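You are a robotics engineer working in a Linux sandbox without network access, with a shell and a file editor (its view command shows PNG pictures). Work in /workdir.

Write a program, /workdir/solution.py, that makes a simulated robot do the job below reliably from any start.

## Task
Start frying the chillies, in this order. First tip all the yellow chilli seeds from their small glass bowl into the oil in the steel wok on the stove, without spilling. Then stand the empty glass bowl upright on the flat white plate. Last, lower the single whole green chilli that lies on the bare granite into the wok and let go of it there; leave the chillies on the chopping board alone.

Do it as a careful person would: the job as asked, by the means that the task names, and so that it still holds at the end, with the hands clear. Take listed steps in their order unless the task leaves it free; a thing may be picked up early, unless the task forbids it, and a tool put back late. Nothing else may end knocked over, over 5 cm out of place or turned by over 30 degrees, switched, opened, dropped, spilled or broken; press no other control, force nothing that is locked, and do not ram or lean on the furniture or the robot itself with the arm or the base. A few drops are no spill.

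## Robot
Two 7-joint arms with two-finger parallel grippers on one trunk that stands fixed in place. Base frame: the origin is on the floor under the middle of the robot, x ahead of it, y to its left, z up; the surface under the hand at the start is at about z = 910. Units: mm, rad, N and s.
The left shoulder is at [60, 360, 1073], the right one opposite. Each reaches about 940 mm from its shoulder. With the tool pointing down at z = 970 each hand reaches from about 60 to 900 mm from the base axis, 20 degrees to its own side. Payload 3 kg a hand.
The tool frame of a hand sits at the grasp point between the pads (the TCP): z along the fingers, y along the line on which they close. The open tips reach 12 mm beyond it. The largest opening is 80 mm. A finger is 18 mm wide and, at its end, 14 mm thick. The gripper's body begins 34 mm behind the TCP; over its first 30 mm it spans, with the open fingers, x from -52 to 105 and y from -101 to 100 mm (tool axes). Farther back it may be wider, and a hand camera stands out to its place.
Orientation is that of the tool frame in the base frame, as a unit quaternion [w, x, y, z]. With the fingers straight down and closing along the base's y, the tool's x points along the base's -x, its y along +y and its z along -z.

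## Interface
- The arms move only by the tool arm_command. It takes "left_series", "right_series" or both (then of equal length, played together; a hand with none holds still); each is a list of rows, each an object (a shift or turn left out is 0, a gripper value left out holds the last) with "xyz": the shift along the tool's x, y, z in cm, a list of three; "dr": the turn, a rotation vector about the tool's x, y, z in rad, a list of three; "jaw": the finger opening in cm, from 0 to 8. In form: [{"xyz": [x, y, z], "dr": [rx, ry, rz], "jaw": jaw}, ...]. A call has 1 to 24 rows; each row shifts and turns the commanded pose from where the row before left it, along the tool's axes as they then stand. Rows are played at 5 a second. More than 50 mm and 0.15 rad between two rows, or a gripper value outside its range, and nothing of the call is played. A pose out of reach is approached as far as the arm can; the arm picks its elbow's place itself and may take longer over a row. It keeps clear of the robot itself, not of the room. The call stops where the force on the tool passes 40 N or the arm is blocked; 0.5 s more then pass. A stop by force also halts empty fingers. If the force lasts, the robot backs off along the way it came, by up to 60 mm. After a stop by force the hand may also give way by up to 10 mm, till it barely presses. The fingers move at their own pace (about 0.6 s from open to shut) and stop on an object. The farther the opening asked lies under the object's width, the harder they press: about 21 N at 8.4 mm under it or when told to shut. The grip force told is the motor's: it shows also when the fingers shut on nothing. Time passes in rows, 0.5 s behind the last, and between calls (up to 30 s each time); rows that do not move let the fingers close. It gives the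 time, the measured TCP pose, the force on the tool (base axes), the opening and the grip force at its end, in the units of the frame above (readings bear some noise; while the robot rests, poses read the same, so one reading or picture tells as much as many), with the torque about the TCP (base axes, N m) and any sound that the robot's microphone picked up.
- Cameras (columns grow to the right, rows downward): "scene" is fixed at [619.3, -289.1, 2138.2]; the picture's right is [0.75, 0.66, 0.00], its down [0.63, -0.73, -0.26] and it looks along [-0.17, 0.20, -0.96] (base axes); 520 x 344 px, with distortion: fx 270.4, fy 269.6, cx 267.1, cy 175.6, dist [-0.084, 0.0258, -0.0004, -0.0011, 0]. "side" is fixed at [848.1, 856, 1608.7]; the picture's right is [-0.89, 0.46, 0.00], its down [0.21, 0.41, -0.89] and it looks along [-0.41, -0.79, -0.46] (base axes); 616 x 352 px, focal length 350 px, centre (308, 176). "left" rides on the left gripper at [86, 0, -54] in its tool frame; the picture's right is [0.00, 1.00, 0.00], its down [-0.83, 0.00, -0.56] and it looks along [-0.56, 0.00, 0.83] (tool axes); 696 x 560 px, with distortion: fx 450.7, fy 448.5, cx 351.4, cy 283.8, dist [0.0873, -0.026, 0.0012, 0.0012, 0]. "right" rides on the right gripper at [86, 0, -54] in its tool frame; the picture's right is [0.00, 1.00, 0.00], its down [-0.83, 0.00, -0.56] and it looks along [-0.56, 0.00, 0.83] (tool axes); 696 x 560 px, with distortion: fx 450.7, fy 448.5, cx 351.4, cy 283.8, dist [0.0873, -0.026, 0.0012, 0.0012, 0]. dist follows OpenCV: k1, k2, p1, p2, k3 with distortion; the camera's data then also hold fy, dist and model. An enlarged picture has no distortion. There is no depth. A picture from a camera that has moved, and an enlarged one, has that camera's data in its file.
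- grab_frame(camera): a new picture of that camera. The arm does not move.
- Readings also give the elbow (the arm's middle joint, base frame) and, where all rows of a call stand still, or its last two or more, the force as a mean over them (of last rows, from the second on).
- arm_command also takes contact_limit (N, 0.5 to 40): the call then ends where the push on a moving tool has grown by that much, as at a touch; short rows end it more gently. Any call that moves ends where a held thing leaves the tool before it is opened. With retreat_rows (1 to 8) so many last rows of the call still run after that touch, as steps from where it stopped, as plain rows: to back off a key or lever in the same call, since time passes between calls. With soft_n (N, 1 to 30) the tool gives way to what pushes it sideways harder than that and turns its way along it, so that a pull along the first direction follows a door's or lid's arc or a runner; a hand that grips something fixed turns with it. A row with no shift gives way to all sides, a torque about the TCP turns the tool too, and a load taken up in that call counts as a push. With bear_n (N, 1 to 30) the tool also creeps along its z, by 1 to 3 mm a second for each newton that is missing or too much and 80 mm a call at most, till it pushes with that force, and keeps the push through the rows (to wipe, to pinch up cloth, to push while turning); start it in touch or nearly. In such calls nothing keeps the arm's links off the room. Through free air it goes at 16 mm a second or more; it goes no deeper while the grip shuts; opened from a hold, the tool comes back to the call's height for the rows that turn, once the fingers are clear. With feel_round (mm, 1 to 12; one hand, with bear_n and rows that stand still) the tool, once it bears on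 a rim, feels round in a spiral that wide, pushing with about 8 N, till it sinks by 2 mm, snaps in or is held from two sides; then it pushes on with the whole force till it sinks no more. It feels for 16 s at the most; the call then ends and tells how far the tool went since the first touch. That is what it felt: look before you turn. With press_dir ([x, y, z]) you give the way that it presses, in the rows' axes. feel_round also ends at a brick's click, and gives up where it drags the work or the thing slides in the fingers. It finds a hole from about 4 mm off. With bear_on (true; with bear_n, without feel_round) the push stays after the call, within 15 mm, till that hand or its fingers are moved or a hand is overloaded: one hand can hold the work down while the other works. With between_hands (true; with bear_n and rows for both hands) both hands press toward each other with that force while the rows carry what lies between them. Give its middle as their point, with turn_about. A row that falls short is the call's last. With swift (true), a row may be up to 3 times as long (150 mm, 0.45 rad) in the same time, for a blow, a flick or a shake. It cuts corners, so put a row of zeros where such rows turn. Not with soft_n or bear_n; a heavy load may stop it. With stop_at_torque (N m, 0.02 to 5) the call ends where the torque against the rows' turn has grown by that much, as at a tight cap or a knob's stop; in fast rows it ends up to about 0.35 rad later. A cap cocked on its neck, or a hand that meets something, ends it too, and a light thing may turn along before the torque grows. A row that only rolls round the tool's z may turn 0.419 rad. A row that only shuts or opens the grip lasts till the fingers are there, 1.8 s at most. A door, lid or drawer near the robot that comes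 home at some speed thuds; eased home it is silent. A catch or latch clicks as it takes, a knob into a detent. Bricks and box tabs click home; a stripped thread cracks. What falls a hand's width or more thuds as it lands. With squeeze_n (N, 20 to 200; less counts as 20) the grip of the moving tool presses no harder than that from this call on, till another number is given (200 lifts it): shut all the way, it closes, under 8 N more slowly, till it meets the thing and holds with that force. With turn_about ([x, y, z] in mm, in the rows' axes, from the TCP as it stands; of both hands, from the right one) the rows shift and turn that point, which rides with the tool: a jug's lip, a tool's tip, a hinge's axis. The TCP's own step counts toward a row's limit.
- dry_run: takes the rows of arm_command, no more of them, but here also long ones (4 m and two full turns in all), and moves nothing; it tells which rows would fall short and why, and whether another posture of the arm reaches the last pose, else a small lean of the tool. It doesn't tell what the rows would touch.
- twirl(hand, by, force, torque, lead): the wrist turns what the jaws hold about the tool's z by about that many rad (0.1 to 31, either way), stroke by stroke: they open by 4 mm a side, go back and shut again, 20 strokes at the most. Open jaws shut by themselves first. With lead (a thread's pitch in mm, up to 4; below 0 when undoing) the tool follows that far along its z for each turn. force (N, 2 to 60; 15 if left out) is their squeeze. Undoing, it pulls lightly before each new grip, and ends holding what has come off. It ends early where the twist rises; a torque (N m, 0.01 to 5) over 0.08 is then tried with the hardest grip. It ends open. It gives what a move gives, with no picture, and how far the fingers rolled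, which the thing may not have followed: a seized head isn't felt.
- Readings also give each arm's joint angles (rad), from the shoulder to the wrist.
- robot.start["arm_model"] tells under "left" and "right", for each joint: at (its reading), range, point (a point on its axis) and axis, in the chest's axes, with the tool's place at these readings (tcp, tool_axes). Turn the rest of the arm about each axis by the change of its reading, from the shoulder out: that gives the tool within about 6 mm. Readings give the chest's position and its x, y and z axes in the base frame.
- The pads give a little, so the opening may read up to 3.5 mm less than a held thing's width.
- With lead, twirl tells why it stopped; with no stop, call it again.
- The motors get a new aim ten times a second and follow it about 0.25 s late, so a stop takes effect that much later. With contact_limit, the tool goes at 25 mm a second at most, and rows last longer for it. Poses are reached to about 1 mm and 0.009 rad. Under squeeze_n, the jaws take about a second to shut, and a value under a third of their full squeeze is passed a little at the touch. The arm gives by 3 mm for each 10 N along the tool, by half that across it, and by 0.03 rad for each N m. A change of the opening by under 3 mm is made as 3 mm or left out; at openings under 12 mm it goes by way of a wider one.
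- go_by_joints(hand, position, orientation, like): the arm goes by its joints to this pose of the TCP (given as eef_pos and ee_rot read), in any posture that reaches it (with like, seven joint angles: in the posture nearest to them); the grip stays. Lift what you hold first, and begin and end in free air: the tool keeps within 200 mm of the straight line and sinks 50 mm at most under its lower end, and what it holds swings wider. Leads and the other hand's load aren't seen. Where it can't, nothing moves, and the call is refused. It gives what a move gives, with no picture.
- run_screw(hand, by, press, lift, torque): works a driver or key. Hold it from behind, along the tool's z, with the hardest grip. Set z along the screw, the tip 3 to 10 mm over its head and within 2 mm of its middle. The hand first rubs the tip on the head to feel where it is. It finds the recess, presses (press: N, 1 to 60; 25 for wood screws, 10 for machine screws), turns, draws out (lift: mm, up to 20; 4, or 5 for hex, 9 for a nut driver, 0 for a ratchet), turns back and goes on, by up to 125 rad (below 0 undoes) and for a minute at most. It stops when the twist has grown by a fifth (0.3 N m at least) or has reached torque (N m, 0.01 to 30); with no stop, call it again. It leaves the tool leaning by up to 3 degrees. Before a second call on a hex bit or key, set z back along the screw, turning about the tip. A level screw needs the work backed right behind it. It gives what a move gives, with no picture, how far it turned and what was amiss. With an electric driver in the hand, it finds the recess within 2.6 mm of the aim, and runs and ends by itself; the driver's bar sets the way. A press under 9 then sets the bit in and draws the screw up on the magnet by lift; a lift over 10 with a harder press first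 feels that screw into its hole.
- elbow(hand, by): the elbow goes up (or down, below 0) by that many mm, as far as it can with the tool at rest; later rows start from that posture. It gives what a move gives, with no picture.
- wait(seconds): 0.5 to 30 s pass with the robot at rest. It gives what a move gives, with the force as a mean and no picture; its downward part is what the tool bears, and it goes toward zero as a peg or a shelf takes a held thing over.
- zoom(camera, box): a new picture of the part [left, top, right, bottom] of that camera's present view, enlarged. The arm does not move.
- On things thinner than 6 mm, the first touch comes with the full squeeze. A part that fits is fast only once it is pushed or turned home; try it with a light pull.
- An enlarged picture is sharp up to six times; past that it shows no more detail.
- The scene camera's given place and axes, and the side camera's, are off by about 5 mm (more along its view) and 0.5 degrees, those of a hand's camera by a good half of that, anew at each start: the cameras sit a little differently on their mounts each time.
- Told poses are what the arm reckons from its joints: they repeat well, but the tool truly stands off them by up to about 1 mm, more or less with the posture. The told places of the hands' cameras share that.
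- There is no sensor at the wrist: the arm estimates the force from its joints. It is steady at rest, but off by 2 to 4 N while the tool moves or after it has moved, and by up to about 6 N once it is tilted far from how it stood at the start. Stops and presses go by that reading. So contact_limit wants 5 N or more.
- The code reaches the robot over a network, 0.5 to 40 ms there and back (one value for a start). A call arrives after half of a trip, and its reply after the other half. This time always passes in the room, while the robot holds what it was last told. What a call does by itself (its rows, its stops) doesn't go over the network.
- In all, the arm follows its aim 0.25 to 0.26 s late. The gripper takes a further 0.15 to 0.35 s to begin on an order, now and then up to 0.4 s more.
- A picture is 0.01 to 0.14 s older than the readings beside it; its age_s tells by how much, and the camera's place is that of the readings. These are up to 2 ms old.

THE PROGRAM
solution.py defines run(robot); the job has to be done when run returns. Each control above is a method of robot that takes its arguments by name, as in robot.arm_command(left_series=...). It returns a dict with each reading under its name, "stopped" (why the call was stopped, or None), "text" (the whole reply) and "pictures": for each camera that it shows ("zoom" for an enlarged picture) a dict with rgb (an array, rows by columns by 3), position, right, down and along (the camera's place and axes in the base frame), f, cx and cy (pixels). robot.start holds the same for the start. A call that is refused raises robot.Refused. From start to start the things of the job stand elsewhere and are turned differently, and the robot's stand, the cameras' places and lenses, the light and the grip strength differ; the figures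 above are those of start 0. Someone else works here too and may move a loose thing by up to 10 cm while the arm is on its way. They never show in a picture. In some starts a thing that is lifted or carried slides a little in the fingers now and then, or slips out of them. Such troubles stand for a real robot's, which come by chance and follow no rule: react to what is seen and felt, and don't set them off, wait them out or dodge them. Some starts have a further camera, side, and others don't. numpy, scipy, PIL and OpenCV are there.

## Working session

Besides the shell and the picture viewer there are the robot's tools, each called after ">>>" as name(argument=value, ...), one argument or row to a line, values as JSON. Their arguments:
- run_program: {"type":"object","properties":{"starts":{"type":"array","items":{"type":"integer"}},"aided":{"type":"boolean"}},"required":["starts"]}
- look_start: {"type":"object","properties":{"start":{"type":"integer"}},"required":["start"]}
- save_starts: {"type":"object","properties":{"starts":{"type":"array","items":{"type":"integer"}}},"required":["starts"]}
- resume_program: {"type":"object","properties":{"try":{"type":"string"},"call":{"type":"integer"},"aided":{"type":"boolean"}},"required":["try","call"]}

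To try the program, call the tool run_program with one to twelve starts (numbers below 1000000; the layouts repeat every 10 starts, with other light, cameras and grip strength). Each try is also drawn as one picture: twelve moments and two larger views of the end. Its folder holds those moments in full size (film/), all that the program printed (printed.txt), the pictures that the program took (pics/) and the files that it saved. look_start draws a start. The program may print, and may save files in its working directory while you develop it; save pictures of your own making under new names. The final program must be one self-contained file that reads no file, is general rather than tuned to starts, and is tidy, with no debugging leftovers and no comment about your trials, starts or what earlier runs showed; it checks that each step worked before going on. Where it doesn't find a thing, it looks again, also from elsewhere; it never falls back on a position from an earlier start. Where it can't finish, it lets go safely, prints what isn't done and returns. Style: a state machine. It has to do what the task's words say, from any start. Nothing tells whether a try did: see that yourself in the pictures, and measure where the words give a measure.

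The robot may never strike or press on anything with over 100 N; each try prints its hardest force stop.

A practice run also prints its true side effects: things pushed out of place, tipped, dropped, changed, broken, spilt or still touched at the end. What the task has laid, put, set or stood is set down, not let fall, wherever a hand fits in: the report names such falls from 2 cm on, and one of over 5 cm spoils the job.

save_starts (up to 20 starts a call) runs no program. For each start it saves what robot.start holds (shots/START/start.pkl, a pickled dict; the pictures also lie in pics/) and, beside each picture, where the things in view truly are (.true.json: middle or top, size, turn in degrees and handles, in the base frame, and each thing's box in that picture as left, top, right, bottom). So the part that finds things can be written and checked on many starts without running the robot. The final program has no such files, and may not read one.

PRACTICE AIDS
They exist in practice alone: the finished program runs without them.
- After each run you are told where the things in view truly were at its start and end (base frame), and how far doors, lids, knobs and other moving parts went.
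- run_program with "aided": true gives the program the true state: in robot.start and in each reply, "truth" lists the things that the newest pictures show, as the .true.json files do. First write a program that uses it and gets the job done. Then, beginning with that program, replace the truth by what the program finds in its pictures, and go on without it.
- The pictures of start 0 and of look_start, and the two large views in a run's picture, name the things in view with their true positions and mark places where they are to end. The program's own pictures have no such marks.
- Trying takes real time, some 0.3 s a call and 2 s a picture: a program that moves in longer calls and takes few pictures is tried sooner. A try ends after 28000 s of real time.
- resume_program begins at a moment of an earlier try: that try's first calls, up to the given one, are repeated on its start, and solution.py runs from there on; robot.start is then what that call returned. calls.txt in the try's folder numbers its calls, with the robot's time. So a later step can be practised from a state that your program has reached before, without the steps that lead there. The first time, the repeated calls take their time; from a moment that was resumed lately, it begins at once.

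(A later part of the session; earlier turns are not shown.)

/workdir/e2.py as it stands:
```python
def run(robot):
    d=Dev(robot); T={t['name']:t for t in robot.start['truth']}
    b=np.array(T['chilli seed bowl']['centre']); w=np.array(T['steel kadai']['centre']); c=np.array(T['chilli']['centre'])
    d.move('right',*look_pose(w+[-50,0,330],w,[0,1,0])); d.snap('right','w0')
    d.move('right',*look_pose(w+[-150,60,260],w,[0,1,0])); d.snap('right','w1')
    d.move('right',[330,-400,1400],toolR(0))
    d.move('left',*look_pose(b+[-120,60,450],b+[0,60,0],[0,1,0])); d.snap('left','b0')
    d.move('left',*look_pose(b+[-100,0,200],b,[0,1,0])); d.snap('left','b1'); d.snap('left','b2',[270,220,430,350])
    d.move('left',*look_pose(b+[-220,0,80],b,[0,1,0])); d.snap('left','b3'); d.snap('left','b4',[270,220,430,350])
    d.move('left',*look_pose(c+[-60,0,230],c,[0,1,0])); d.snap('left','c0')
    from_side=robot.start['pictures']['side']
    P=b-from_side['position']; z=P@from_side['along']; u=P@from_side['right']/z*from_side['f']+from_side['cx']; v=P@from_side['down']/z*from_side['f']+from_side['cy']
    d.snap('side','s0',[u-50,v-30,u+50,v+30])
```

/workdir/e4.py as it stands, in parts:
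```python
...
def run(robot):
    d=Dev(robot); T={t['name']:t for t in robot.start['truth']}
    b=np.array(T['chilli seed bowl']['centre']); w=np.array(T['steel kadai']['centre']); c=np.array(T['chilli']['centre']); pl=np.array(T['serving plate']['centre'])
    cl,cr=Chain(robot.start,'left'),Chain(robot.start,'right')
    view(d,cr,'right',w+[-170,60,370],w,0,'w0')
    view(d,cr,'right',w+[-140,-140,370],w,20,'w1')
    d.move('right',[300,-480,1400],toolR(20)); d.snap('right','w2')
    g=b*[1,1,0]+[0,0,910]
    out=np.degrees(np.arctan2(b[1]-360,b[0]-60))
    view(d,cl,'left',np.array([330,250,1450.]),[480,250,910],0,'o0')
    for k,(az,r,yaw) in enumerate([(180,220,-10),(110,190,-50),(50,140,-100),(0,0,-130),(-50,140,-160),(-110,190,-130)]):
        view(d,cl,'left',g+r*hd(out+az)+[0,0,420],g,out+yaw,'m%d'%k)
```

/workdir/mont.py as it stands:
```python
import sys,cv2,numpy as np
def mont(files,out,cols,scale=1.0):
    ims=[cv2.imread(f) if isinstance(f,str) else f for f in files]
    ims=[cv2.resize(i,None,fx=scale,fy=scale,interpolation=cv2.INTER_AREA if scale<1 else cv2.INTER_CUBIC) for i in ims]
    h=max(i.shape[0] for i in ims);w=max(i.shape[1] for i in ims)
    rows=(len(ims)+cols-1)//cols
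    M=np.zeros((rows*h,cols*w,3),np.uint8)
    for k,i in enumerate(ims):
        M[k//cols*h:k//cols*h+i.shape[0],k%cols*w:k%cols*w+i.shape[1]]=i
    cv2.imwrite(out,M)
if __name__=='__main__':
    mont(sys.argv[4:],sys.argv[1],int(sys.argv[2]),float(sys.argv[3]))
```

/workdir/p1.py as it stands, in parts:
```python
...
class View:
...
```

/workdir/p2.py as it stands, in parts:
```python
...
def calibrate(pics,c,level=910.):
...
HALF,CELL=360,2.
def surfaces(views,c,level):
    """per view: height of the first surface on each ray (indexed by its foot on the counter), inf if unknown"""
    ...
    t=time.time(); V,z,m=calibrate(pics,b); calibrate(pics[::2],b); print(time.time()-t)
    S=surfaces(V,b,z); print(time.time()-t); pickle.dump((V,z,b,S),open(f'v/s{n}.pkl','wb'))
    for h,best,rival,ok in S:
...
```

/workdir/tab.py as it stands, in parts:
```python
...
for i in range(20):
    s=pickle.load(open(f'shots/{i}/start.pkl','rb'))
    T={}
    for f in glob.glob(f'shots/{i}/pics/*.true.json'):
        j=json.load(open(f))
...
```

View /workdir/v/a.png

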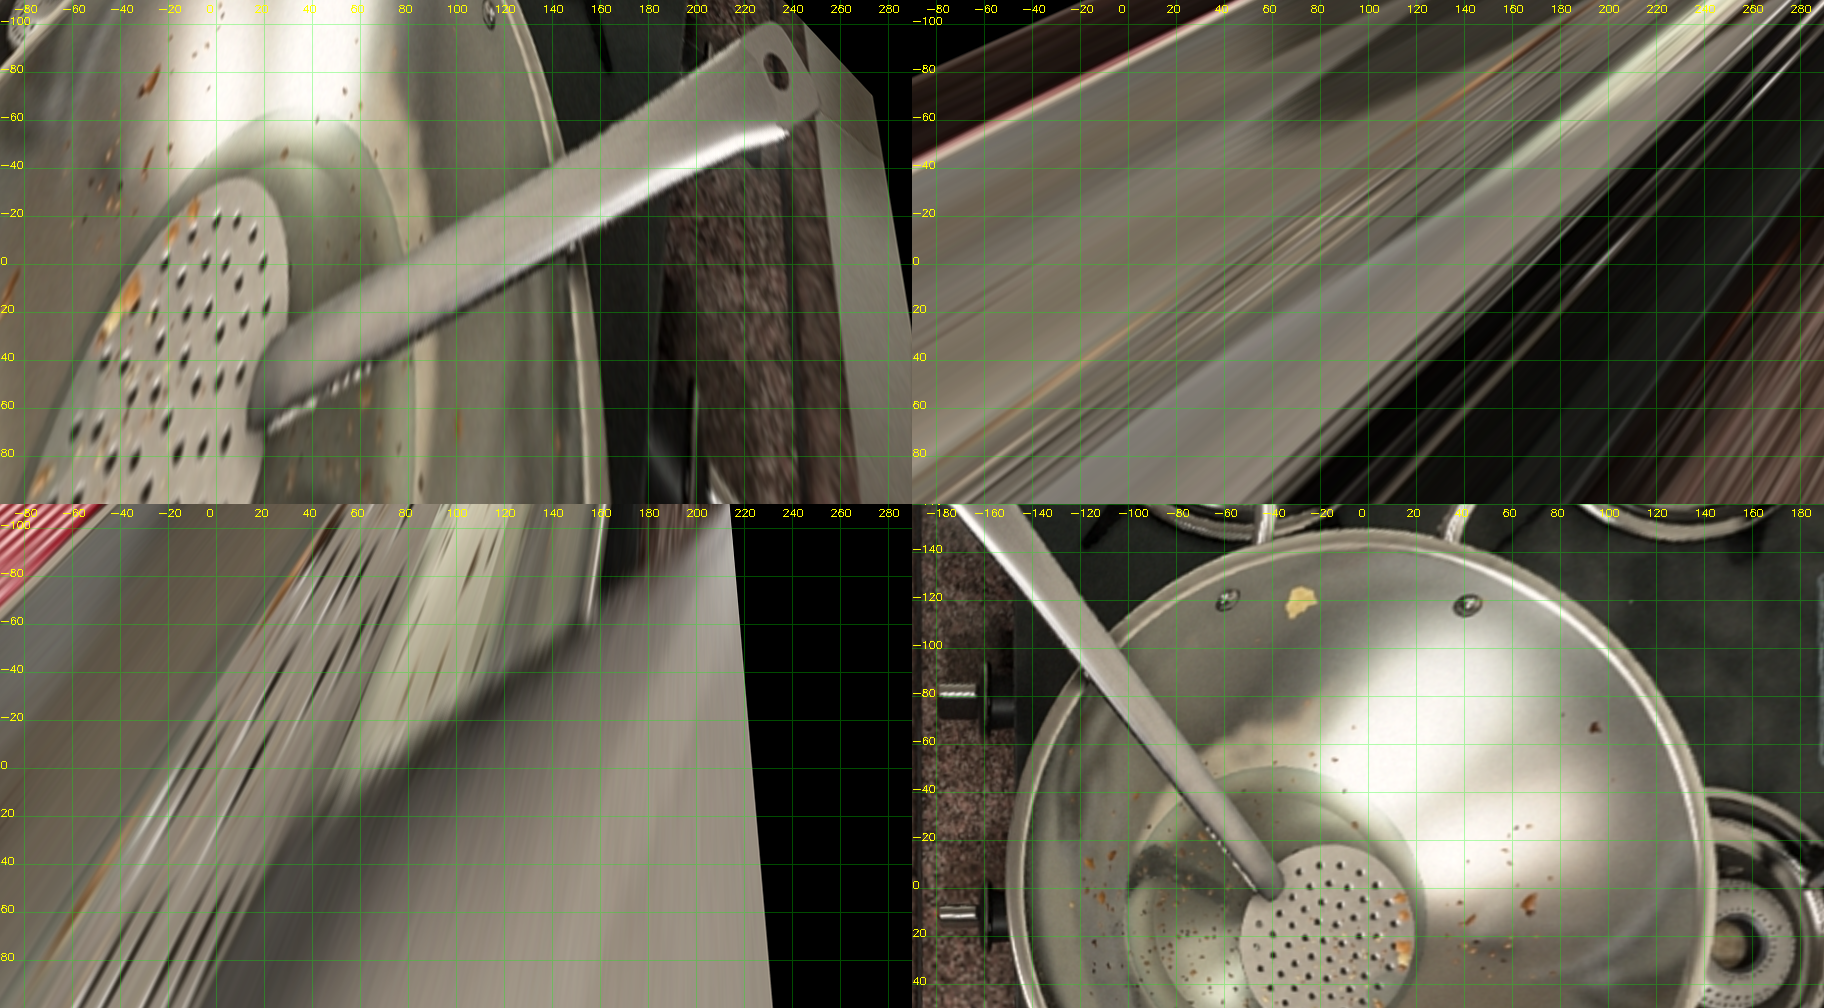

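```bash
cd /workdir; cat > p4.py <<'E'
from p2 import *
out=np.full((2*330,5*200+50,3),255,np.uint8)
for k,n in enumerate((9,3)):
    pics=[L(f'runs/005_start{n}/w{k}.pkl') for k in range(3)]+[L(f'shots/{n}/start.pkl')['pictures']['right']]
    w=np.array([t for t in pics[0]['truth'] if 'kadai' in t['name']][0]['centre'])
    V,z,m=calibrate(pics,w+[-50,250,0]); V=[View(p,m) for p in pics]
    V2,_,b,_=L(f'v/s{n}.pkl'); V+=V2[4:]
    S=surfaces(V,w,1010.); P=[]
    for v,(h,best,rival,ok) in zip(V,S):
        ok=ok&(best>.7)&(best-rival>.1); yy,xx=np.nonzero(ok); foot=np.c_[xx,yy]*CELL+w[:2]-HALF; hh=h[ok]
        P.append(np.c_[v.eye[:2]+(foot-v.eye[:2])*(1-hh/(v.eye[2]-1010))[:,None],hh+1010])
    P=np.vstack(P); D=P[:,:2]-w[:2]; r=np.hypot(*D.T); az=np.degrees(np.arctan2(D[:,1],D[:,0]))
    for (rr,zz,a) in zip(r,P[:,2],az):
        if rr<200 and zz<1135:
            col=(0,0,255) if abs(a+142)<14 else (0,160,0) if abs(a-38)<50 else (255,0,0)
            cv2.circle(out,(int(rr*5),int(330*k+325-(zz+np.random.uniform(-1,1)-1010)*2.5)),0,col,-1)
    for zz in range(1010,1140,10): cv2.putText(out,str(zz),(1010,int(330*k+325-(zz-1010)*2.5)+4),0,.35,(0,0,0)); cv2.line(out,(0,int(330*k+325-(zz-1010)*2.5)),(1000,int(330*k+325-(zz-1010)*2.5)),(220,220,220))
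    for rr in range(0,200,10): cv2.putText(out,str(rr),(rr*5,330*k+12),0,.35,(0,0,0)); cv2.line(out,(rr*5,330*k+15),(rr*5,330*k+330),(220,220,220))
cv2.imwrite('v/a.png',out)
E
python3 p4.py
```

```text
96 med 0.15 mount [ 2.4  1.3  0.8 -2.8  1.7 -1.6] 907.8 slack 1.0
174 med 0.06 mount [ 2.1  0.   1.6 -3.5  6.2 -0.2] 911.1 slack 0.6
```

View /workdir/v/a.png

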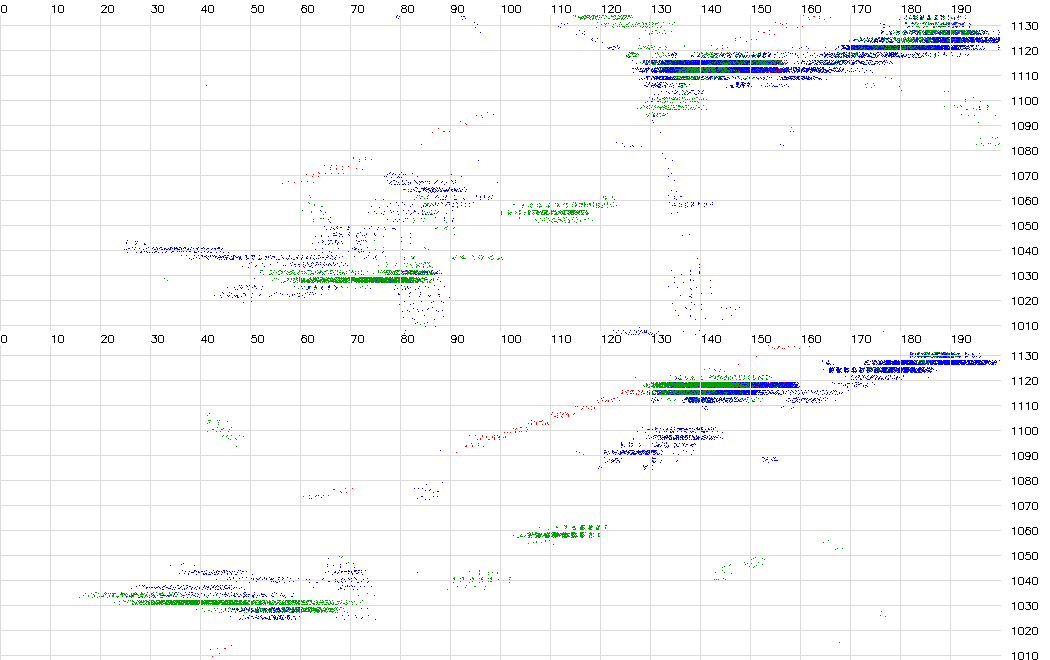

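```bash
cd /workdir; mkdir -p src; cat > src/a_head.py <<'E'
"""Start frying the chillies: seeds into the wok, bowl onto the plate, green chilli into the wok.

The left arm does the work; the right one stands aside and watches the wok. Things are found in
pictures, their surroundings are mapped by stereo, and each move is checked for reach and
clearance before it is made. Lengths are in mm and angles in degrees, unless said otherwise.
"""
import itertools
from dataclasses import dataclass

import cv2
import numpy as np
from scipy import ndimage
from scipy.optimize import least_squares
from scipy.spatial.transform import Rotation

UP = np.array([0.0, 0.0, 1.0])
NOMINAL_LEVEL = 910.0            # the counter's height, until it has been measured
WORK_MIDDLE, WORK_HALF = np.array([550.0, 50.0]), 660.0    # the square in which things are sought

# Shapes. Heights count from the counter.
BOWL_RIM, BOWL_EDGES = 36.5, (36.5, 32.3)       # the bead's height; its outer and inner radius
PLATE_RIM, PLATE_FLOOR, PLATE_RADIUS = 19.0, 5.5, 99.0
CHILLI_LENGTH, CHILLI_RADIUS = 123.0, 9.0
WOK_RIM, WOK_EDGES = 204.0, (149.0, 142.0)
WOK_PROFILE = ([0, 55, 80, 95, 111, 122, 132, 140, 150], [113, 113, 119, 129, 147, 165, 185, 206, 206])
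WOK_GRIPS = (196.0, 222.0)                      # how far out and how high the two grips stand
SKIMMER_FOOT, SKIMMER_TIP = (15.0, 134.0), (250.0, 278.0)   # its handle's ends: out from the middle, up
SKIMMER_DISC = (-23.0, 49.0, 123.0)             # middle along the handle, radius, height


# ---------------------------------------------------------------- geometry

def unit(v):
    return v / np.linalg.norm(v, axis=-1, keepdims=True)


def heading(angle):
    """The level unit vector at this angle from the base's x axis."""
    a = np.radians(angle)
    return np.stack([np.cos(a), np.sin(a), np.zeros_like(a)], -1)


def bearing(v):
    return float(np.degrees(np.arctan2(v[1], v[0])))


def wrap(angle, period=360.0):
    return (angle + period / 2) % period - period / 2


def turn(axis, angle):
    return Rotation.from_rotvec(unit(np.asarray(axis, float)) * np.radians(angle)).as_matrix()


def angle_between(a, b):
    return float(np.degrees(Rotation.from_matrix(a.T @ b).magnitude()))


def at_height(p, z):
    return np.array([p[0], p[1], z], float)


def apart(a, b):
    """The level distance between two points."""
    return float(np.hypot(a[0] - b[0], a[1] - b[1]))


def tool_axes(yaw, lean=0.0):
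    """Fingers down, camera looking toward yaw; with lean > 0 the hand leans to the camera's side."""
    return turn(UP, yaw) @ turn([0, 1, 0], -lean) @ np.diag([-1.0, 1.0, -1.0])


E
cat > src/b_see.py <<'E'
# ---------------------------------------------------------------- pictures

class View:
    """A picture with its camera; mount is the camera's error (shift, and turn in rad, in its own axes)."""

    def __init__(self, picture, on_hand=True, mount=np.zeros(6)):
        self.picture, self.rgb = picture, np.ascontiguousarray(picture["rgb"])
        self.on_hand = on_hand
        axes = Rotation.from_matrix(np.c_[picture["right"], picture["down"], picture["along"]]).as_matrix()
        self.eye = np.asarray(picture["position"], float) + axes @ mount[:3]
        self.axes = axes @ Rotation.from_rotvec(mount[3:]).as_matrix()
        self.lens = np.array([[picture["f"], 0, picture["cx"]],
                              [0, picture.get("fy", picture["f"]), picture["cy"]], [0, 0, 1]], float)
        self.dist = np.array(picture.get("dist", np.zeros(5)), float)

    def project(self, points):
        local = (np.asarray(points, float) - self.eye) @ self.axes
        depth = np.maximum(local[..., 2], 1e-3)
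        x, y = np.clip(local[..., 0] / depth, -2, 2), np.clip(local[..., 1] / depth, -2, 2)
        k1, k2, p1, p2, k3 = self.dist
        r2 = np.minimum(x * x + y * y, 2.0)
        gain = 1 + r2 * (k1 + r2 * (k2 + r2 * k3))
        u = x * gain + 2 * p1 * x * y + p2 * (r2 + 2 * x * x)
        v = y * gain + p1 * (r2 + 2 * y * y) + 2 * p2 * x * y
        return np.stack([u * self.lens[0, 0] + self.lens[0, 2], v * self.lens[1, 1] + self.lens[1, 2]], -1)

    def cast(self, pixels, z):
        """Where the rays of these pixels meet the level plane at z."""
        flat = cv2.undistortPoints(np.asarray(pixels, float).reshape(-1, 1, 2), self.lens, self.dist)[:, 0]
        rays = np.c_[flat, np.ones(len(flat))] @ self.axes.T
        return self.eye + rays * ((z - self.eye[2]) / rays[:, 2])[:, None]

    def sample(self, points):
        """Colours at a grid of points, and which of them are in the picture and not behind a finger."""
        u, v = np.moveaxis(self.project(points).astype(np.float32), -1, 0)
        rows, columns = self.rgb.shape[:2]
        seen = (u > 1) & (u < columns - 2) & (v > 1) & (v < rows - 2)
        if self.on_hand:
            f, cx, cy = self.lens[0, 0], self.lens[0, 2], self.lens[1, 2]
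            seen &= (v < cy + 0.25 * f) | (np.abs(u - cx) < 0.32 * f)
        colours = cv2.remap(self.rgb, u, v, cv2.INTER_LINEAR, borderMode=cv2.BORDER_REPLICATE)
        return colours.astype(np.float32), seen

    def flatten(self, middle, z, half, cell):
        """The picture laid out on the level plane at z (columns along x, rows along y)."""
        steps = np.arange(-half, half + cell / 2, cell)
        x, y = np.meshgrid(middle[0] + steps, middle[1] + steps)
        points = np.stack([x, y, np.full_like(x, z)], -1)
        return (*self.sample(points), points)

    def pixel_size(self, point):
        return np.linalg.norm(point - self.eye) / self.lens[0, 0]


def blur(image, sigma):
    return cv2.GaussianBlur(image, (0, 0), sigma)


def shade(colours):
    """Brightness on a scale on which the exposure makes little difference."""
    return np.log(colours.mean(-1) + 12)


def grow(mask, cells):
    size = 2 * int(round(cells)) + 1
    return cv2.dilate(mask.astype(np.uint8), cv2.getStructuringElement(cv2.MORPH_ELLIPSE, (size, size))) > 0


def yellow(colours):
    r, g, b = np.moveaxis(colours + 6, -1, 0)
    return (b < 0.62 * g) & (r < 1.36 * g) & (r > 0.93 * g) & (g > 70)


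def green(colours):
    r, g, b = np.moveaxis(colours + 6, -1, 0)
    return (g > 1.1 * r) & (g > 1.22 * b) & (g > 32)


def ring_scores(view, middle, z, edges, reach, cell, sign=False):
    """For each place within reach of middle, how much of these circles shows as an edge there (up to 1).

    With sign, only edges that are brighter on their inside count.
    """
    pad = int(max(edges) / cell) + 3
    colours, seen, points = view.flatten(middle, z, reach + pad * cell, cell)
    smooth = blur(shade(colours), max(0.8, 0.6 * view.pixel_size(at_height(middle, z)) / cell))
    gx, gy = cv2.Sobel(smooth, -1, 1, 0) / 8, cv2.Sobel(smooth, -1, 0, 1) / 8
    weight = seen / np.sqrt(gx * gx + gy * gy + 0.025 ** 2)
    gx, gy = gx * weight, gy * weight
    x, y = np.meshgrid(*[np.arange(-pad, pad + 1.0)] * 2)
    ring = sum(np.exp(-2 * (np.hypot(x, y) - r / cell) ** 2) for r in edges)
    ring, angle = ring / ring.sum(), np.arctan2(y, x)
    if sign:
        parts = [(gx, -np.cos(angle)), (gy, -np.sin(angle))]
    else:
        parts = [(gx * gx - gy * gy, np.cos(2 * angle)), (2 * gx * gy, np.sin(2 * angle))]
    scores = sum(cv2.filter2D(image.astype(np.float32), -1, (ring * wave).astype(np.float32))
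                 for image, wave in parts)
    return scores[pad:-pad, pad:-pad], points[pad:-pad, pad:-pad]


def best_ring(view, middle, z, edges, reach, cell, sign=False):
    """The middle and the score of the best such circle."""
    scores, points = ring_scores(view, middle, z, edges, reach, cell, sign)
    best = np.unravel_index(scores.argmax(), scores.shape)
    return points[best], float(scores[best])


def around(view, middle, radii):
    """The colours that can be seen on circles round a point."""
    points = middle + np.asarray(radii, float)[:, None, None] * heading(np.arange(0.0, 360.0, 5.0))
    colours, seen = view.sample(points)
    return colours[seen]


def find_wok(view, level, near=None):
    """The middle of the wok's rim, or None."""
    middle, reach = (WORK_MIDDLE, WORK_HALF) if near is None else (near, 130.0)
    z = level + WOK_RIM
    middle, score = best_ring(view, middle, z, WOK_EDGES[:1], reach, 4.0, sign=True)
    inside = around(view, middle, [60, 90, 120])
    if score < 0.4 or len(inside) < 100 or np.median(np.ptp(inside, axis=1) / (inside.max(1) + 12)) > 0.3:
        return None
    return best_ring(view, middle, z, WOK_EDGES[:1], 6.0, 1.0, sign=True)[0]


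def find_skimmer(views, wok, level):
    """The direction in which the skimmer's handle leaves the wok: a bright bar that rises over the rim."""
    angles, out = np.arange(0.0, 360.0, 1.0), np.arange(165.0, 240.0, 5.0)
    height = level + np.interp(out, *zip(SKIMMER_FOOT, SKIMMER_TIP))
    line = at_height(wok, 0) + heading(angles)[:, None] * out[:, None] + height[:, None] * UP
    across = heading(angles + 90)[:, None]
    contrast = np.zeros(len(angles))
    for view in views:
        (bar, a), (left, b), (right, c) = (view.sample(line + side * across) for side in (0, -22, 22))
        step = np.clip(shade(bar) - np.maximum(shade(left), shade(right)), -0.6, 0.6)
        contrast += (step * (a & b & c)).mean(1) / len(views)
    contrast = ndimage.gaussian_filter1d(contrast, 2.0, mode="wrap")
    return float(wrap(angles[contrast.argmax()])) if contrast.max() > 0.12 else None


def find_plate(view, level, near=None):
    """The middle of the flat white plate, or None."""
    middle, reach = (WORK_MIDDLE, WORK_HALF) if near is None else (near, 130.0)
    z = level + PLATE_RIM
    scores, points = ring_scores(view, middle, z, [PLATE_RADIUS], reach, 4.0, sign=True)
    peaks = (scores == ndimage.maximum_filter(scores, 21)) & (scores > 0.45)
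    for middle in points[peaks][np.argsort(-scores[peaks])]:
        face, outside = around(view, middle, [50, 65, 80, 90]), around(view, middle, [112, 120])
        if len(face) < 120 or len(outside) < 50:
            continue
        if np.percentile(face.min(1), 15) > max(90, 1.15 * np.median(outside.min(1))) \
                and np.percentile(face.min(1), 15) > 0.7 * np.percentile(face.min(1), 85):
            return best_ring(view, middle, z, [PLATE_RADIUS], 6.0, 1.0, sign=True)[0]
    return None


def find_seeds(view, level, near=None):
    """The middles of the yellow patches that could be the heap of seeds, likeliest first."""
    middle, half = (WORK_MIDDLE, WORK_HALF) if near is None else (near, 160.0)
    colours, seen, points = view.flatten(middle, level + 14, half, 2.0)
    share = blur((yellow(colours) & seen).astype(np.float32), 3.0)
    labels, count = ndimage.label(share > 0.35)
    found = []
    for label in range(1, count + 1):
        patch = points[labels == label]
        area, spread = 4.0 * len(patch), np.ptp(patch[:, :2], axis=0)
        if area > 500 and spread.max() < 85:
            found.append((abs(np.log(area / 2000)) + np.log(spread.max() / spread.min()), patch.mean(0)))
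    return [middle for _, middle in sorted(found, key=lambda item: item[0])]


def find_bowl(view, floor, near, reach):
    """The middle of the rim of the bowl that stands upright on floor, or None."""
    z = floor + BOWL_RIM
    middle, _ = best_ring(view, near, z, BOWL_EDGES, reach, 1.2)
    middle, score = best_ring(view, middle, z, BOWL_EDGES, 3.0, 0.4)
    return middle if score > 0.2 else None


@dataclass
class Chilli:
    middle: np.ndarray      # where it is to be gripped
    direction: float        # from the thick end toward the tip
    ends: tuple             # how far it reaches from there along that direction, back and forth


def find_chilli(view, floor, near=None, on_granite=True):
    """The whole green chilli that lies by itself, or None."""
    middle, half = (WORK_MIDDLE, WORK_HALF) if near is None else (near, 200.0)
    colours, seen, points = view.flatten(middle, floor + CHILLI_RADIUS, half, 1.5)
    mask = green(blur(colours, 0.8)) & seen
    labels, count = ndimage.label(~grow(~grow(mask, 2), 2))
    found = []
    for label in np.flatnonzero(np.bincount(labels.ravel())[1:] > 200) + 1:
        patch = labels == label
        body = points[patch]
        middle = body.mean(0)
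        axis = np.linalg.svd(body - middle, full_matrices=False)[2][0]
        along = (body - middle) @ axis
        length = np.ptp(along)
        width = 1.5 ** 2 * len(body) / length
        if not (0.65 < length / CHILLI_LENGTH < 1.25 and 6 < width < 26 and seen[grow(patch, 3)].all()):
            continue
        ground = colours[grow(patch, 22) & ~grow(patch, 6) & seen]
        if on_granite and (green(ground).mean() > 0.1 or np.percentile(ground.min(1), 25) > 150):
            continue
        if np.mean(along ** 3) < 0:
            axis, along = -axis, -along
        core = body[np.abs(along) < 20]
        found.append((abs(length - CHILLI_LENGTH), Chilli(core.mean(0), bearing(axis), (along.min(), along.max()))))
    return min(found, key=lambda item: item[0])[1] if found else None


E
cat > tdet.py <<'E'
import pickle,json,glob,sys,time
exec(open('src/a_head.py').read()+open('src/b_see.py').read())
def truth(i):
    T={}
    for f in glob.glob(f'shots/{i}/pics/*.true.json'):
        for t in json.load(open(f))['things']: T[t['name']]=t
    return T
def e(p,t): return '  -- ' if p is None else '%5.1f'%apart(p,t['centre'])
for i in map(int,sys.argv[1:]):
    s=pickle.load(open(f'shots/{i}/start.pkl','rb')); T=truth(i); line='%3d'%i
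    for cam in ('scene','left','right'):
        v=View(s['pictures'][cam],cam!='scene')
        w=find_wok(v,910); p=find_plate(v,910); c=find_chilli(v,910); sd=find_seeds(v,910)
        k=[apart(x,T['chilli seed bowl']['centre'])<30 for x in sd]
        b=find_bowl(v,910,sd[k.index(True)],25) if True in k and cam!='scene' else None
        sk=None if w is None else find_skimmer([v],w,910)
        line+=' |%s w%s sk%5s p%s c%s %4s s%d/%d b%s'%(cam[0],e(w,T['steel kadai']),sk and int(sk),e(p,T['serving plate']),e(c and c.middle,T['chilli']),c and int(wrap(c.direction-T['chilli']['yaw'])),k.index(True)+1 if True in k else 0,len(sd),e(b,T['chilli seed bowl']))
    print(line)
E
time python3 tdet.py $(seq 0 19)
```

```text
  0 |s w  9.2 sk -141 p 13.4 c 16.3  177 s1/1 b  --  |l w  --  sk None p  1.4 c  2.5  179 s1/1 b  2.7 |r w  3.0 sk -141 p771.1 c  --  None s1/1 b  3.6
  1 |s w 17.7 sk -140 p 25.0 c 25.9 -179 s1/1 b  --  |l w  --  sk None p  2.0 c  2.9  179 s1/1 b  2.6 |r w  0.0 sk -142 p771.2 c  --  None s0/0 b  -- 
  2 |s w 15.1 sk -141 p 14.9 c 18.8  179 s1/1 b  --  |l w  --  sk None p  5.0 c  --  None s1/2 b  3.5 |r w  6.3 sk -141 p  --  c  --  None s1/1 b  9.6
  3 |s w 11.2 sk -141 p 14.4 c 15.3  179 s1/1 b  --  |l w310.5 sk None p  5.0 c  5.8  179 s1/1 b 10.3 |r w  6.3 sk -141 p  --  c  4.3  179 s1/1 b  8.2
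  4 |s w 11.2 sk -141 p  9.1 c 14.3  179 s1/1 b  --  |l w  --  sk None p  5.0 c  --  None s1/1 b  1.4 |r w  6.7 sk -141 p  --  c  --  None s1/1 b  7.1
  5 |s w 17.5 sk None p 17.3 c 16.7  179 s1/1 b  --  |l w  --  sk None p  4.1 c  --  None s1/1 b  3.6 |r w  4.1 sk -140 p722.6 c  --  None s0/1 b  -- 
  6 |s w  3.6 sk -141 p  3.6 c  4.6  178 s1/1 b  --  |l w  0.0 sk None p  3.0 c  3.1  179 s2/2 b  2.2 |r w  3.0 sk -141 p  --  c  4.1  179 s1/1 b  4.1
  7 |s w 13.9 sk -140 p 19.0 c 18.8  178 s1/1 b  --  |l w  --  sk None p  4.5 c  --  None s1/2 b  2.0 |r w  3.2 sk -141 p891.5 c  --  None s1/1 b  4.6
  8 |s w 10.6 sk -142 p  8.6 c 10.7  178 s1/1 b  --  |l w  --  sk None p  1.0 c  5.0  178 s1/1 b  3.7 |r w  2.8 sk -141 p736.1 c  --  None s1/1 b  2.6
  9 |s w 17.8 sk None p 16.6 c 12.8  179 s1/1 b  --  |l w  7.8 sk None p  3.2 c  2.2  179 s1/2 b  9.2 |r w  3.2 sk -141 p  --  c  5.4  179 s0/0 b  -- 
 10 |s w  5.8 sk -142 p  8.5 c 12.7  178 s1/1 b  --  |l w436.6 sk None p  5.8 c  3.2  179 s1/2 b  7.3 |r w  4.0 sk -141 p  --  c  1.2  179 s1/1 b  4.6
 11 |s w 13.2 sk -141 p 16.2 c 14.6  179 s1/1 b  --  |l w  --  sk None p  5.0 c  6.2  179 s1/1 b  7.2 |r w  3.2 sk -141 p  --  c  1.3  179 s1/1 b  4.9
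 12 |s w 14.3 sk -140 p 21.9 c 18.5  179 s1/1 b  --  |l w  --  sk None p  3.2 c  1.4  178 s1/2 b  5.4 |r w  5.0 sk -141 p931.4 c  --  None s1/1 b 12.2
 13 |s w  8.1 sk -141 p 10.3 c 12.1  179 s1/1 b  --  |l w  --  sk None p  2.2 c  3.4 -179 s1/1 b  4.4 |r w  3.2 sk -141 p  --  c  4.3 -179 s1/1 b  8.2
 14 |s w  9.8 sk -140 p 13.0 c 11.5  179 s1/1 b  --  |l w  --  sk None p  1.4 c  --  None s1/1 b  4.4 |r w  1.0 sk -141 p  --  c  3.4  179 s1/1 b  1.5
 15 |s w 11.7 sk None p  --  c  9.2  179 s1/1 b  --  |l w  --  sk None p  4.5 c  --  None s1/1 b  1.3 |r w  1.4 sk -141 p  --  c  --  None s0/1 b  -- 
 16 |s w 18.6 sk -141 p 21.4 c 24.9  179 s1/1 b  --  |l w  --  sk None p  4.0 c  --  None s1/1 b  3.1 |r w  2.2 sk -141 p729.9 c  --  None s1/1 b  2.7
 17 |s w 17.1 sk -141 p 10.4 c 13.0  177 s1/1 b  --  |l w405.3 sk None p  5.1 c  0.2  179 s1/1 b  4.0 |r w  4.1 sk -141 p861.8 c  --  None s1/1 b  7.5
 18 |s w 10.8 sk -142 p 17.5 c 13.3  178 s1/1 b  --  |l w  --  sk None p  5.1 c  6.9  179 s1/1 b  4.7 |r w  3.0 sk -141 p766.3 c  3.9  179 s1/1 b  2.4
 19 |s w  2.0 sk -141 p  2.0 c  2.5 -179 s1/1 b  --  |l w  --  sk None p  3.2 c  2.6 -179 s1/1 b  3.7 |r w  4.5 sk -140 p718.5 c  --  None s0/0 b  -- 
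real	0m11.006s
user	0m9.904s
sys	0m1.565s
```

```bash
cd /workdir; cat > src/c_map.py <<'E'
# ---------------------------------------------------------------- stereo

def fine_detail(view, middle, level, half):
    """The texture of the picture laid out on the counter at 1 mm a cell, and where it is seen."""
    colours, seen, points = view.flatten(middle, level, half, 1.0)
    image = shade(colours)
    return blur(image, 1.0) - blur(image, 5.0), seen, points


def match_granite(views, middle, level):
    """For each two views, the pixels that show the same specks of the counter."""
    half, patch, search = 240, 15, 20
    span = patch + search
    flats = [fine_detail(view, middle, level, half) for view in views]
    usable = [ndimage.minimum_filter(seen, 2 * span + 1) for _, seen, _ in flats]
    places = list(itertools.product(range(span + 5, 2 * half - span, 32), repeat=2))
    matches = []
    for i, j in itertools.combinations(range(len(views)), 2):
        here, there = [], []
        for y, x in places:
            if not (usable[i][y, x] and usable[j][y, x]):
                continue
            scores = cv2.matchTemplate(flats[j][0][y - span:y + span + 1, x - span:x + span + 1],
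                                       flats[i][0][y - patch:y + patch + 1, x - patch:x + patch + 1],
                                       cv2.TM_CCOEFF_NORMED)
            _, best, _, (u, v) = cv2.minMaxLoc(scores)
            rival = cv2.circle(scores.copy(), (u, v), 5, 0, -1).max()
            if best < 0.5 or rival > 0.7 * best or min(u, v) == 0 or max(u, v) == 2 * search:
                continue
            du, dv = ((a - b) / min(2 * (a + b - 2 * best), -1e-6) for a, b in
                      ((scores[v, u - 1], scores[v, u + 1]), (scores[v - 1, u], scores[v + 1, u])))
            here.append(flats[i][2][y, x])
            there.append(here[-1] + [u + du - search, v + dv - search, 0])
        if here:
            matches.append((i, j, views[i].project(here), views[j].project(there)))
    return matches


def calibrate(pictures, middle, level):
    """Fit the camera's mount, the counter's height and a little slack in each pose to the granite's specks.

    Gives the corrected views, the mount and the height, or None if too little granite shows.
    """
    matches = match_granite([View(picture) for picture in pictures], middle, level)
    if sum(len(a) for _, _, a, _ in matches) < 60:
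        return None
    mount_spread, pose_spread = np.repeat([3.0, 0.005], 3), np.repeat([0.6, 0.001], 3)

    def unpack(x):
        mount, slack = x[1:7] * mount_spread, x[7:].reshape(-1, 6) * pose_spread
        return [View(p, mount=mount + s) for p, s in zip(pictures, slack)], mount, level + 5 * x[0]

    def misfit(x, scale):
        views, _, z = unpack(x)
        errors = np.concatenate([(views[j].project(views[i].cast(a, z)) - b).ravel() for i, j, a, b in matches])
        return np.r_[scale * np.sign(errors) * np.sqrt(np.log1p((errors / scale) ** 2)), x]

    x = np.zeros(7 + 6 * len(pictures))
    for scale in (8.0, 2.0, 0.7):
        x = least_squares(misfit, x, args=(scale,), max_nfev=15).x
    return unpack(x)


def first_surfaces(views, middle, level, half, cell):
    """Plane sweep: for each view, how high each of its rays first meets something (inf where unsure).

    A ray is indexed by the cell in which it would reach the counter.
    """
    flats = [[np.ascontiguousarray(image[::cell, ::cell], np.float32)
              for image in fine_detail(view, middle, level, half)[:2]] for view in views]
    eyes = [(view.eye[:2] - middle[:2] + half) / cell for view in views]
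    heights = np.arange(-3.0, 240.0, 3.0)
    results = []
    for i, (image, seen) in enumerate(flats):
        power = cv2.blur(image * image, (7, 7)) + 1e-4
        scores = []
        for height in heights:
            shrink = [1 - height / (view.eye[2] - level) for view in views]
            likeness = []
            for j in set(range(len(views))) - {i}:
                shift = eyes[j] + (eyes[i] * (1 - shrink[i]) - eyes[j]) / shrink[j]
                warp = np.c_[np.eye(2) * shrink[i] / shrink[j], shift]
                other, both = (cv2.warpAffine(a, warp, a.shape, flags=cv2.INTER_LINEAR | cv2.WARP_INVERSE_MAP)
                               for a in flats[j])
                norm = np.sqrt(power * (cv2.blur(other * other, (7, 7)) + 1e-4))
                likeness.append(cv2.blur(image * other, (7, 7)) / norm * (both > 0.99))
            scores.append(cv2.blur(np.sort(likeness, axis=0)[-3:].mean(0), (3, 3)))
        scores = np.array(scores)
        top, best = heights[scores.argmax(0)], scores.max(0)
        rival = np.where(heights[:, None, None] > top + 12, scores, 0).max(0)
        results.append(np.where((seen > 0) & (best > 0.55) & (best - rival > 0.1), top, np.inf))
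    return results


class Clutter:
    """What stands on the counter round a place, as a field of distances."""

    HALF, CELL, HEIGHT = 300.0, 5.0, 250.0

    def __init__(self, views, middle, level, ignore):
        """ignore(points) marks the space of the thing that is to be handled."""
        half, cell = 380, 2
        self.corner = np.array([middle[0] - self.HALF, middle[1] - self.HALF, level + 8])
        shape = np.array([2 * self.HALF, 2 * self.HALF, self.HEIGHT]) // self.CELL + 1
        voxels = self.corner + self.CELL * np.moveaxis(np.indices(shape.astype(int)), 0, -1)
        height = voxels[..., 2] - level
        hits, passes = np.zeros(height.shape, int), np.zeros(height.shape, int)
        for view, top in zip(views, first_surfaces(views, middle, level, half, cell)):
            eye, rise = view.eye[:2], view.eye[2] - level
            feet = eye + (voxels[..., :2] - eye) / (1 - height / rise)[..., None]
            columns, rows = np.moveaxis(np.rint((feet - middle[:2] + half) / cell).astype(int) + 1, -1, 0)
            met = np.pad(top, 1, constant_values=np.inf)[rows.clip(0, len(top) + 1), columns.clip(0, len(top) + 1)]
            hits += (np.abs(height - met) < 5) & (met > 7)
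            passes += height > met + 7
        own = ignore(voxels)
        surface = (hits >= 2) & (hits > passes) & ~own
        labels, _ = ndimage.label(surface, np.ones((3, 3, 3)))
        surface &= np.bincount(labels.ravel())[labels] >= 12
        # Space that no ray crossed counts as solid if it lies under or beside a surface.
        roof = ndimage.maximum_filter((surface * height).max(2), 11)
        roof[roof > 110] = np.inf
        self.solid = (surface | ((passes < 2) & (height <= roof[..., None]))) & ~own
        self.solid[0, 0, 0] = True
        self.field = ndimage.distance_transform_edt(~self.solid) * self.CELL

    def distance(self, points):
        cells = np.moveaxis((points - self.corner) / self.CELL, -1, 0)
        beyond = np.maximum(points[..., 2] - self.corner[2] - self.HEIGHT, 0)
        return np.hypot(ndimage.map_coordinates(self.field, cells, order=1, mode="nearest"), beyond) \
            + 1e3 * (np.abs(points[..., :2] - self.corner[:2] - self.HALF).max(-1) > self.HALF)


class Wok:
    """The wok with the skimmer that lies in it."""

    def __init__(self, middle, skimmer, level):
        self.foot, self.skimmer = at_height(middle, level), skimmer
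        out, up = np.indices((500, 500))
        body = (out <= WOK_PROFILE[0][-1]) & (up <= np.interp(out, *WOK_PROFILE))
        grips = (out > 150) & (out <= WOK_GRIPS[0]) & (up <= np.minimum(WOK_GRIPS[1], out + 56))
        self.fields = [ndimage.distance_transform_edt(~solid) - ndimage.distance_transform_edt(solid)
                       for solid in (body, body | grips)]

    def point(self, out, angle, up):
        return self.foot + out * heading(angle) + up * UP

    def steel_distance(self, points, grips=True):
        """With grips, a ring all round the rim stands in for the two grips."""
        local = points - self.foot
        cells = np.stack([np.hypot(local[..., 0], local[..., 1]), local[..., 2]])
        return ndimage.map_coordinates(self.fields[grips], cells, order=1, mode="nearest")

    def skimmer_distance(self, points):
        foot, tip = (self.point(out, self.skimmer, up) for out, up in (SKIMMER_FOOT, SKIMMER_TIP))
        share = np.clip((points - foot) @ (tip - foot) / np.sum((tip - foot) ** 2), 0, 1)
        handle = np.linalg.norm(points - foot - share[..., None] * (tip - foot), axis=-1) - 12
        out, radius, up = SKIMMER_DISC
        local = points - self.point(out, self.skimmer, up)
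        over = local[..., 2] - 0.17 * local @ heading(self.skimmer)
        beside = np.hypot(local[..., 0], local[..., 1]) - radius
        return np.minimum(handle, np.hypot(np.maximum(beside, 0), np.maximum(over, 0)))


E
cat > src/d_arm.py <<'E'
# ---------------------------------------------------------------- the arm's shape and reach

def hand_balls(jaw):
    """Balls (x, y, z, radius in the tool frame) that cover the hand, its camera and the wrist."""
    balls = [(0, y, z, 21) for y in range(-80, 81, 20) for z in (-55, -88)]
    balls += [(x, y, -40, 7) for x in (-14, 14) for y in (-95, -75, -55, -30, 0, 30, 55, 75, 95)]
    balls += [(x, y, z, 7) for x in (-14, 14) for y in (-95, 95) for z in (-58, -76, -100)]
    balls += [(-44, y, z, 10) for y in (-9, 9) for z in (-52, -72)]
    balls += [(95, 0, -65, 21), (55, 0, -85, 9), (0, 64, -130, 26), (0, -92, -112, 12), (0, -65, -120, 10)]
    balls += [(0, 0, z, 46) for z in (-130, -160, -190, -220, -250)]
    for side in (-1, 1):
        balls += [(0, side * (jaw / 2 + 7), 3, 9), (0, side * (jaw / 2 + 17), -22, 11)]
    return np.array(balls, float)


def bowl_balls(rim, up):
    """Balls that cover the bowl, given its rim's middle and its axis in the tool frame."""
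    across = np.cross([0, 1, 0], up)
    ring = [np.cos(a) * across + np.sin(a) * np.array([0, 1, 0]) for a in np.arange(12) * np.pi / 6]
    return np.array([[*(rim + out * side - down * up), 6] for side in ring for out, down in ((32, 3), (20, 31))])


def clearance(poses, balls, *fields):
    """For each pose, how far these balls of the tool frame stay from the nearest thing in the fields."""
    places, axes = (np.array(part) for part in zip(*poses))
    centres = places[:, None] + balls[:, :3] @ axes.transpose(0, 2, 1)
    return np.min([(field(centres) - balls[:, 3]).min(1) for field in fields], axis=0)


def sweep(start, goal, step=30.0, long_way=False):
    """Poses from start (left out) to goal: a straight line, a turn about the vertical and a swing."""
    (p0, r0), (p1, r1) = start, goal
    _, _, z, w = Rotation.from_matrix(r1 @ r0.T).as_quat()
    twist = wrap(np.degrees(2 * np.arctan2(z, w)))
    swing = Rotation.from_matrix(turn(UP, -twist) @ r1 @ r0.T).as_rotvec()
    if long_way:
        twist -= np.copysign(360, twist)
    amount = np.radians(abs(twist)) + np.linalg.norm(swing)
    count = int(max(np.linalg.norm(p1 - p0) / step, amount / min(0.14, step / 250))) + 1
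    return [(p0 + s * (p1 - p0), turn(UP, s * twist) @ Rotation.from_rotvec(s * swing).as_matrix() @ r0)
            for s in np.arange(1, count + 1) / count]


def through(poses, step=30.0):
    """The sweeps from the first of these poses through all the others."""
    return [pose for a, b in zip(poses, poses[1:]) for pose in sweep(a, b, step)]


class Chain:
    """The kinematics of one arm, from the robot's own model of its joints."""

    def __init__(self, start, hand):
        model = start["arm_model"][hand]
        chest, frame = np.array(start["chest position"], float), np.array(start["chest axes"], float)
        self.zero = np.array(model["at"])
        self.low, self.high = np.array(model["range"]).T
        self.points = np.array(model["point"]) @ frame + chest
        self.axes = unit(np.array(model["axis"]) @ frame)
        self.tcp = np.array(model["tcp"]) @ frame + chest
        self.tool = Rotation.from_matrix((np.array(model["tool_axes"]) @ frame).T).as_matrix()
        self.shoulder = self.points[0]
        self.soft_low, self.soft_high = self.low + 0.12, self.high - 0.12
        self.soft_low[3], self.soft_high[3] = 0.62, self.high[3] - 0.06    # the elbow: neither straight nor folded

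    def forward(self, joints):
        """The TCP's place and axes, and each joint's point and axis."""
        turns = Rotation.from_rotvec(self.axes * (joints - self.zero)[:, None]).as_matrix()
        turned, shift = np.eye(3), np.zeros(3)
        points, axes = np.empty((7, 3)), np.empty((7, 3))
        for i in range(7):
            points[i], axes[i] = turned @ self.points[i] + shift, turned @ self.axes[i]
            turned = turned @ turns[i]
            shift = points[i] - turned @ self.points[i]
        return turned @ self.tcp + shift, turned @ self.tool, points, axes

    def solve(self, joints, pose):
        """The nearest posture that reaches a nearby pose, or None."""
        for _ in range(10):
            place, tool, points, axes = self.forward(joints)
            error = np.r_[(pose[0] - place) / 1000, 0.3 * Rotation.from_matrix(pose[1] @ tool.T).as_rotvec()]
            if np.abs(error).max() < 6e-4:
                return joints
            jacobian = np.vstack([np.cross(axes, place - points).T / 1000, 0.3 * axes.T])
            step = jacobian.T @ np.linalg.solve(jacobian @ jacobian.T + 1e-5 * np.eye(6), error)
            joints = joints + step * min(1, 0.3 / np.abs(step).max())
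        return None

    def follow(self, joints, poses, *fields):
        """The posture after following the poses, or None if a joint nears its end or the forearm a thing."""
        low, high = np.minimum(self.soft_low, joints - 0.02), np.maximum(self.soft_high, joints + 0.02)
        balls = []
        for pose in poses:
            solved = self.solve(joints, pose)
            if solved is None or np.any(solved < low) or np.any(solved > high) or np.abs(solved - joints).max() > 0.5:
                return None
            joints = solved
            _, _, points, axes = self.forward(joints)
            elbow, wrist = points[3], points[4]
            balls += [(*wrist, 60), (*(wrist - 80 * axes[5]), 52)]
            balls += [(*(wrist + share * (elbow - wrist) - 30 * axes[5]), 75) for share in (0.3, 0.6)]
        balls = np.array(balls)
        return joints if all((field(balls[:, :3]) - balls[:, 3]).min() > 5 for field in fields) else None

    def route(self, joints, start, goal, *fields, step=45.0):
        """A sweep to the goal that the arm can follow, either way round, and the posture after it; or None."""
        for long_way in (False, True):
            poses = sweep(start, goal, step, long_way)
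            after = self.follow(joints, poses, *fields)
            if after is not None:
                return poses, after
        return None

    def within(self, place, reach):
        """The place, drawn toward the shoulder's axis until it is no farther from it than reach."""
        away = at_height(place - self.shoulder, 0)
        return place - away * max(0.0, 1 - reach / np.linalg.norm(away))


E
cat > tmap.py <<'E'
import pickle,time
from mont import mont
exec(''.join(open(f'src/{f}.py').read() for f in ('a_head','b_see','c_map','d_arm')))
ims=[]
for n in (3,9,8,4):
    pics=[pickle.load(open(f'runs/005_start{n}/m{k}.pkl','rb')) for k in range(6)]
    T={t['name']:t for t in pics[0]['truth']}
    b=np.array(T['chilli seed bowl']['centre'])
    t=time.time(); V,m,z=calibrate(pics,b,910.)
    print([ (np.round(r-b,1)[:2].tolist() if r is not None else None) for r in [find_bowl(v,z,b+[7,5,0],30) for v in V]],[round(best_ring(v,b,z+BOWL_RIM,BOWL_EDGES,3,.4)[1],2) for v in V])
    C=Clutter(V,b,z,lambda P:(np.hypot(P[...,0]-b[0],P[...,1]-b[1])<52)&(P[...,2]<z+58)); print(time.time()-t)
    pickle.dump((C.__dict__,b,z,T),open(f'v/c{n}.pkl','wb'))
    H=(C.solid*(np.arange(C.solid.shape[2])*5+8)).max(2).T
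    ims.append(cv2.resize(cv2.applyColorMap(np.clip(H,0,255).astype('u1'),cv2.COLORMAP_TURBO),None,fx=3.5,fy=3.5,interpolation=0))
    ims.append(cv2.resize(np.vstack([np.dstack([C.solid[k].T[::-1]*200]*3) for k in (48,60)]).astype('u1'),None,fx=3.5,fy=3.5,interpolation=0))
mont(ims,'v/a.png',4)
E
python3 tmap.py
```

```text
[[-0.4, 0.0], [-0.4, 0.0], [-0.4, 0.0], [-0.4, 0.0], [0.0, 0.0], [-0.4, -0.4]] [0.67, 0.68, 0.69, 0.76, 0.77, 0.71]
7.923457622528076
[[-0.8, 1.6], [0.4, 2.0], [0.0, 1.2], [0.0, 1.2], [0.0, 0.4], [-0.4, 1.2]] [0.84, 0.83, 0.85, 0.86, 0.72, 0.56]
7.588122844696045
[[-0.8, -0.4], [-0.4, 0.0], [0.0, -0.4], [-0.4, -0.8], [1.6, 2.0], [-0.8, -1.2]] [0.74, 0.81, 0.76, 0.82, 0.39, 0.83]
7.507312536239624
[[0.0, 0.0], [0.4, 0.4], [0.4, 0.4], [0.4, 0.4], [0.0, 0.0], [0.0, -0.4]] [0.77, 0.76, 0.73, 0.76, 0.75, 0.75]
7.821330308914185
```

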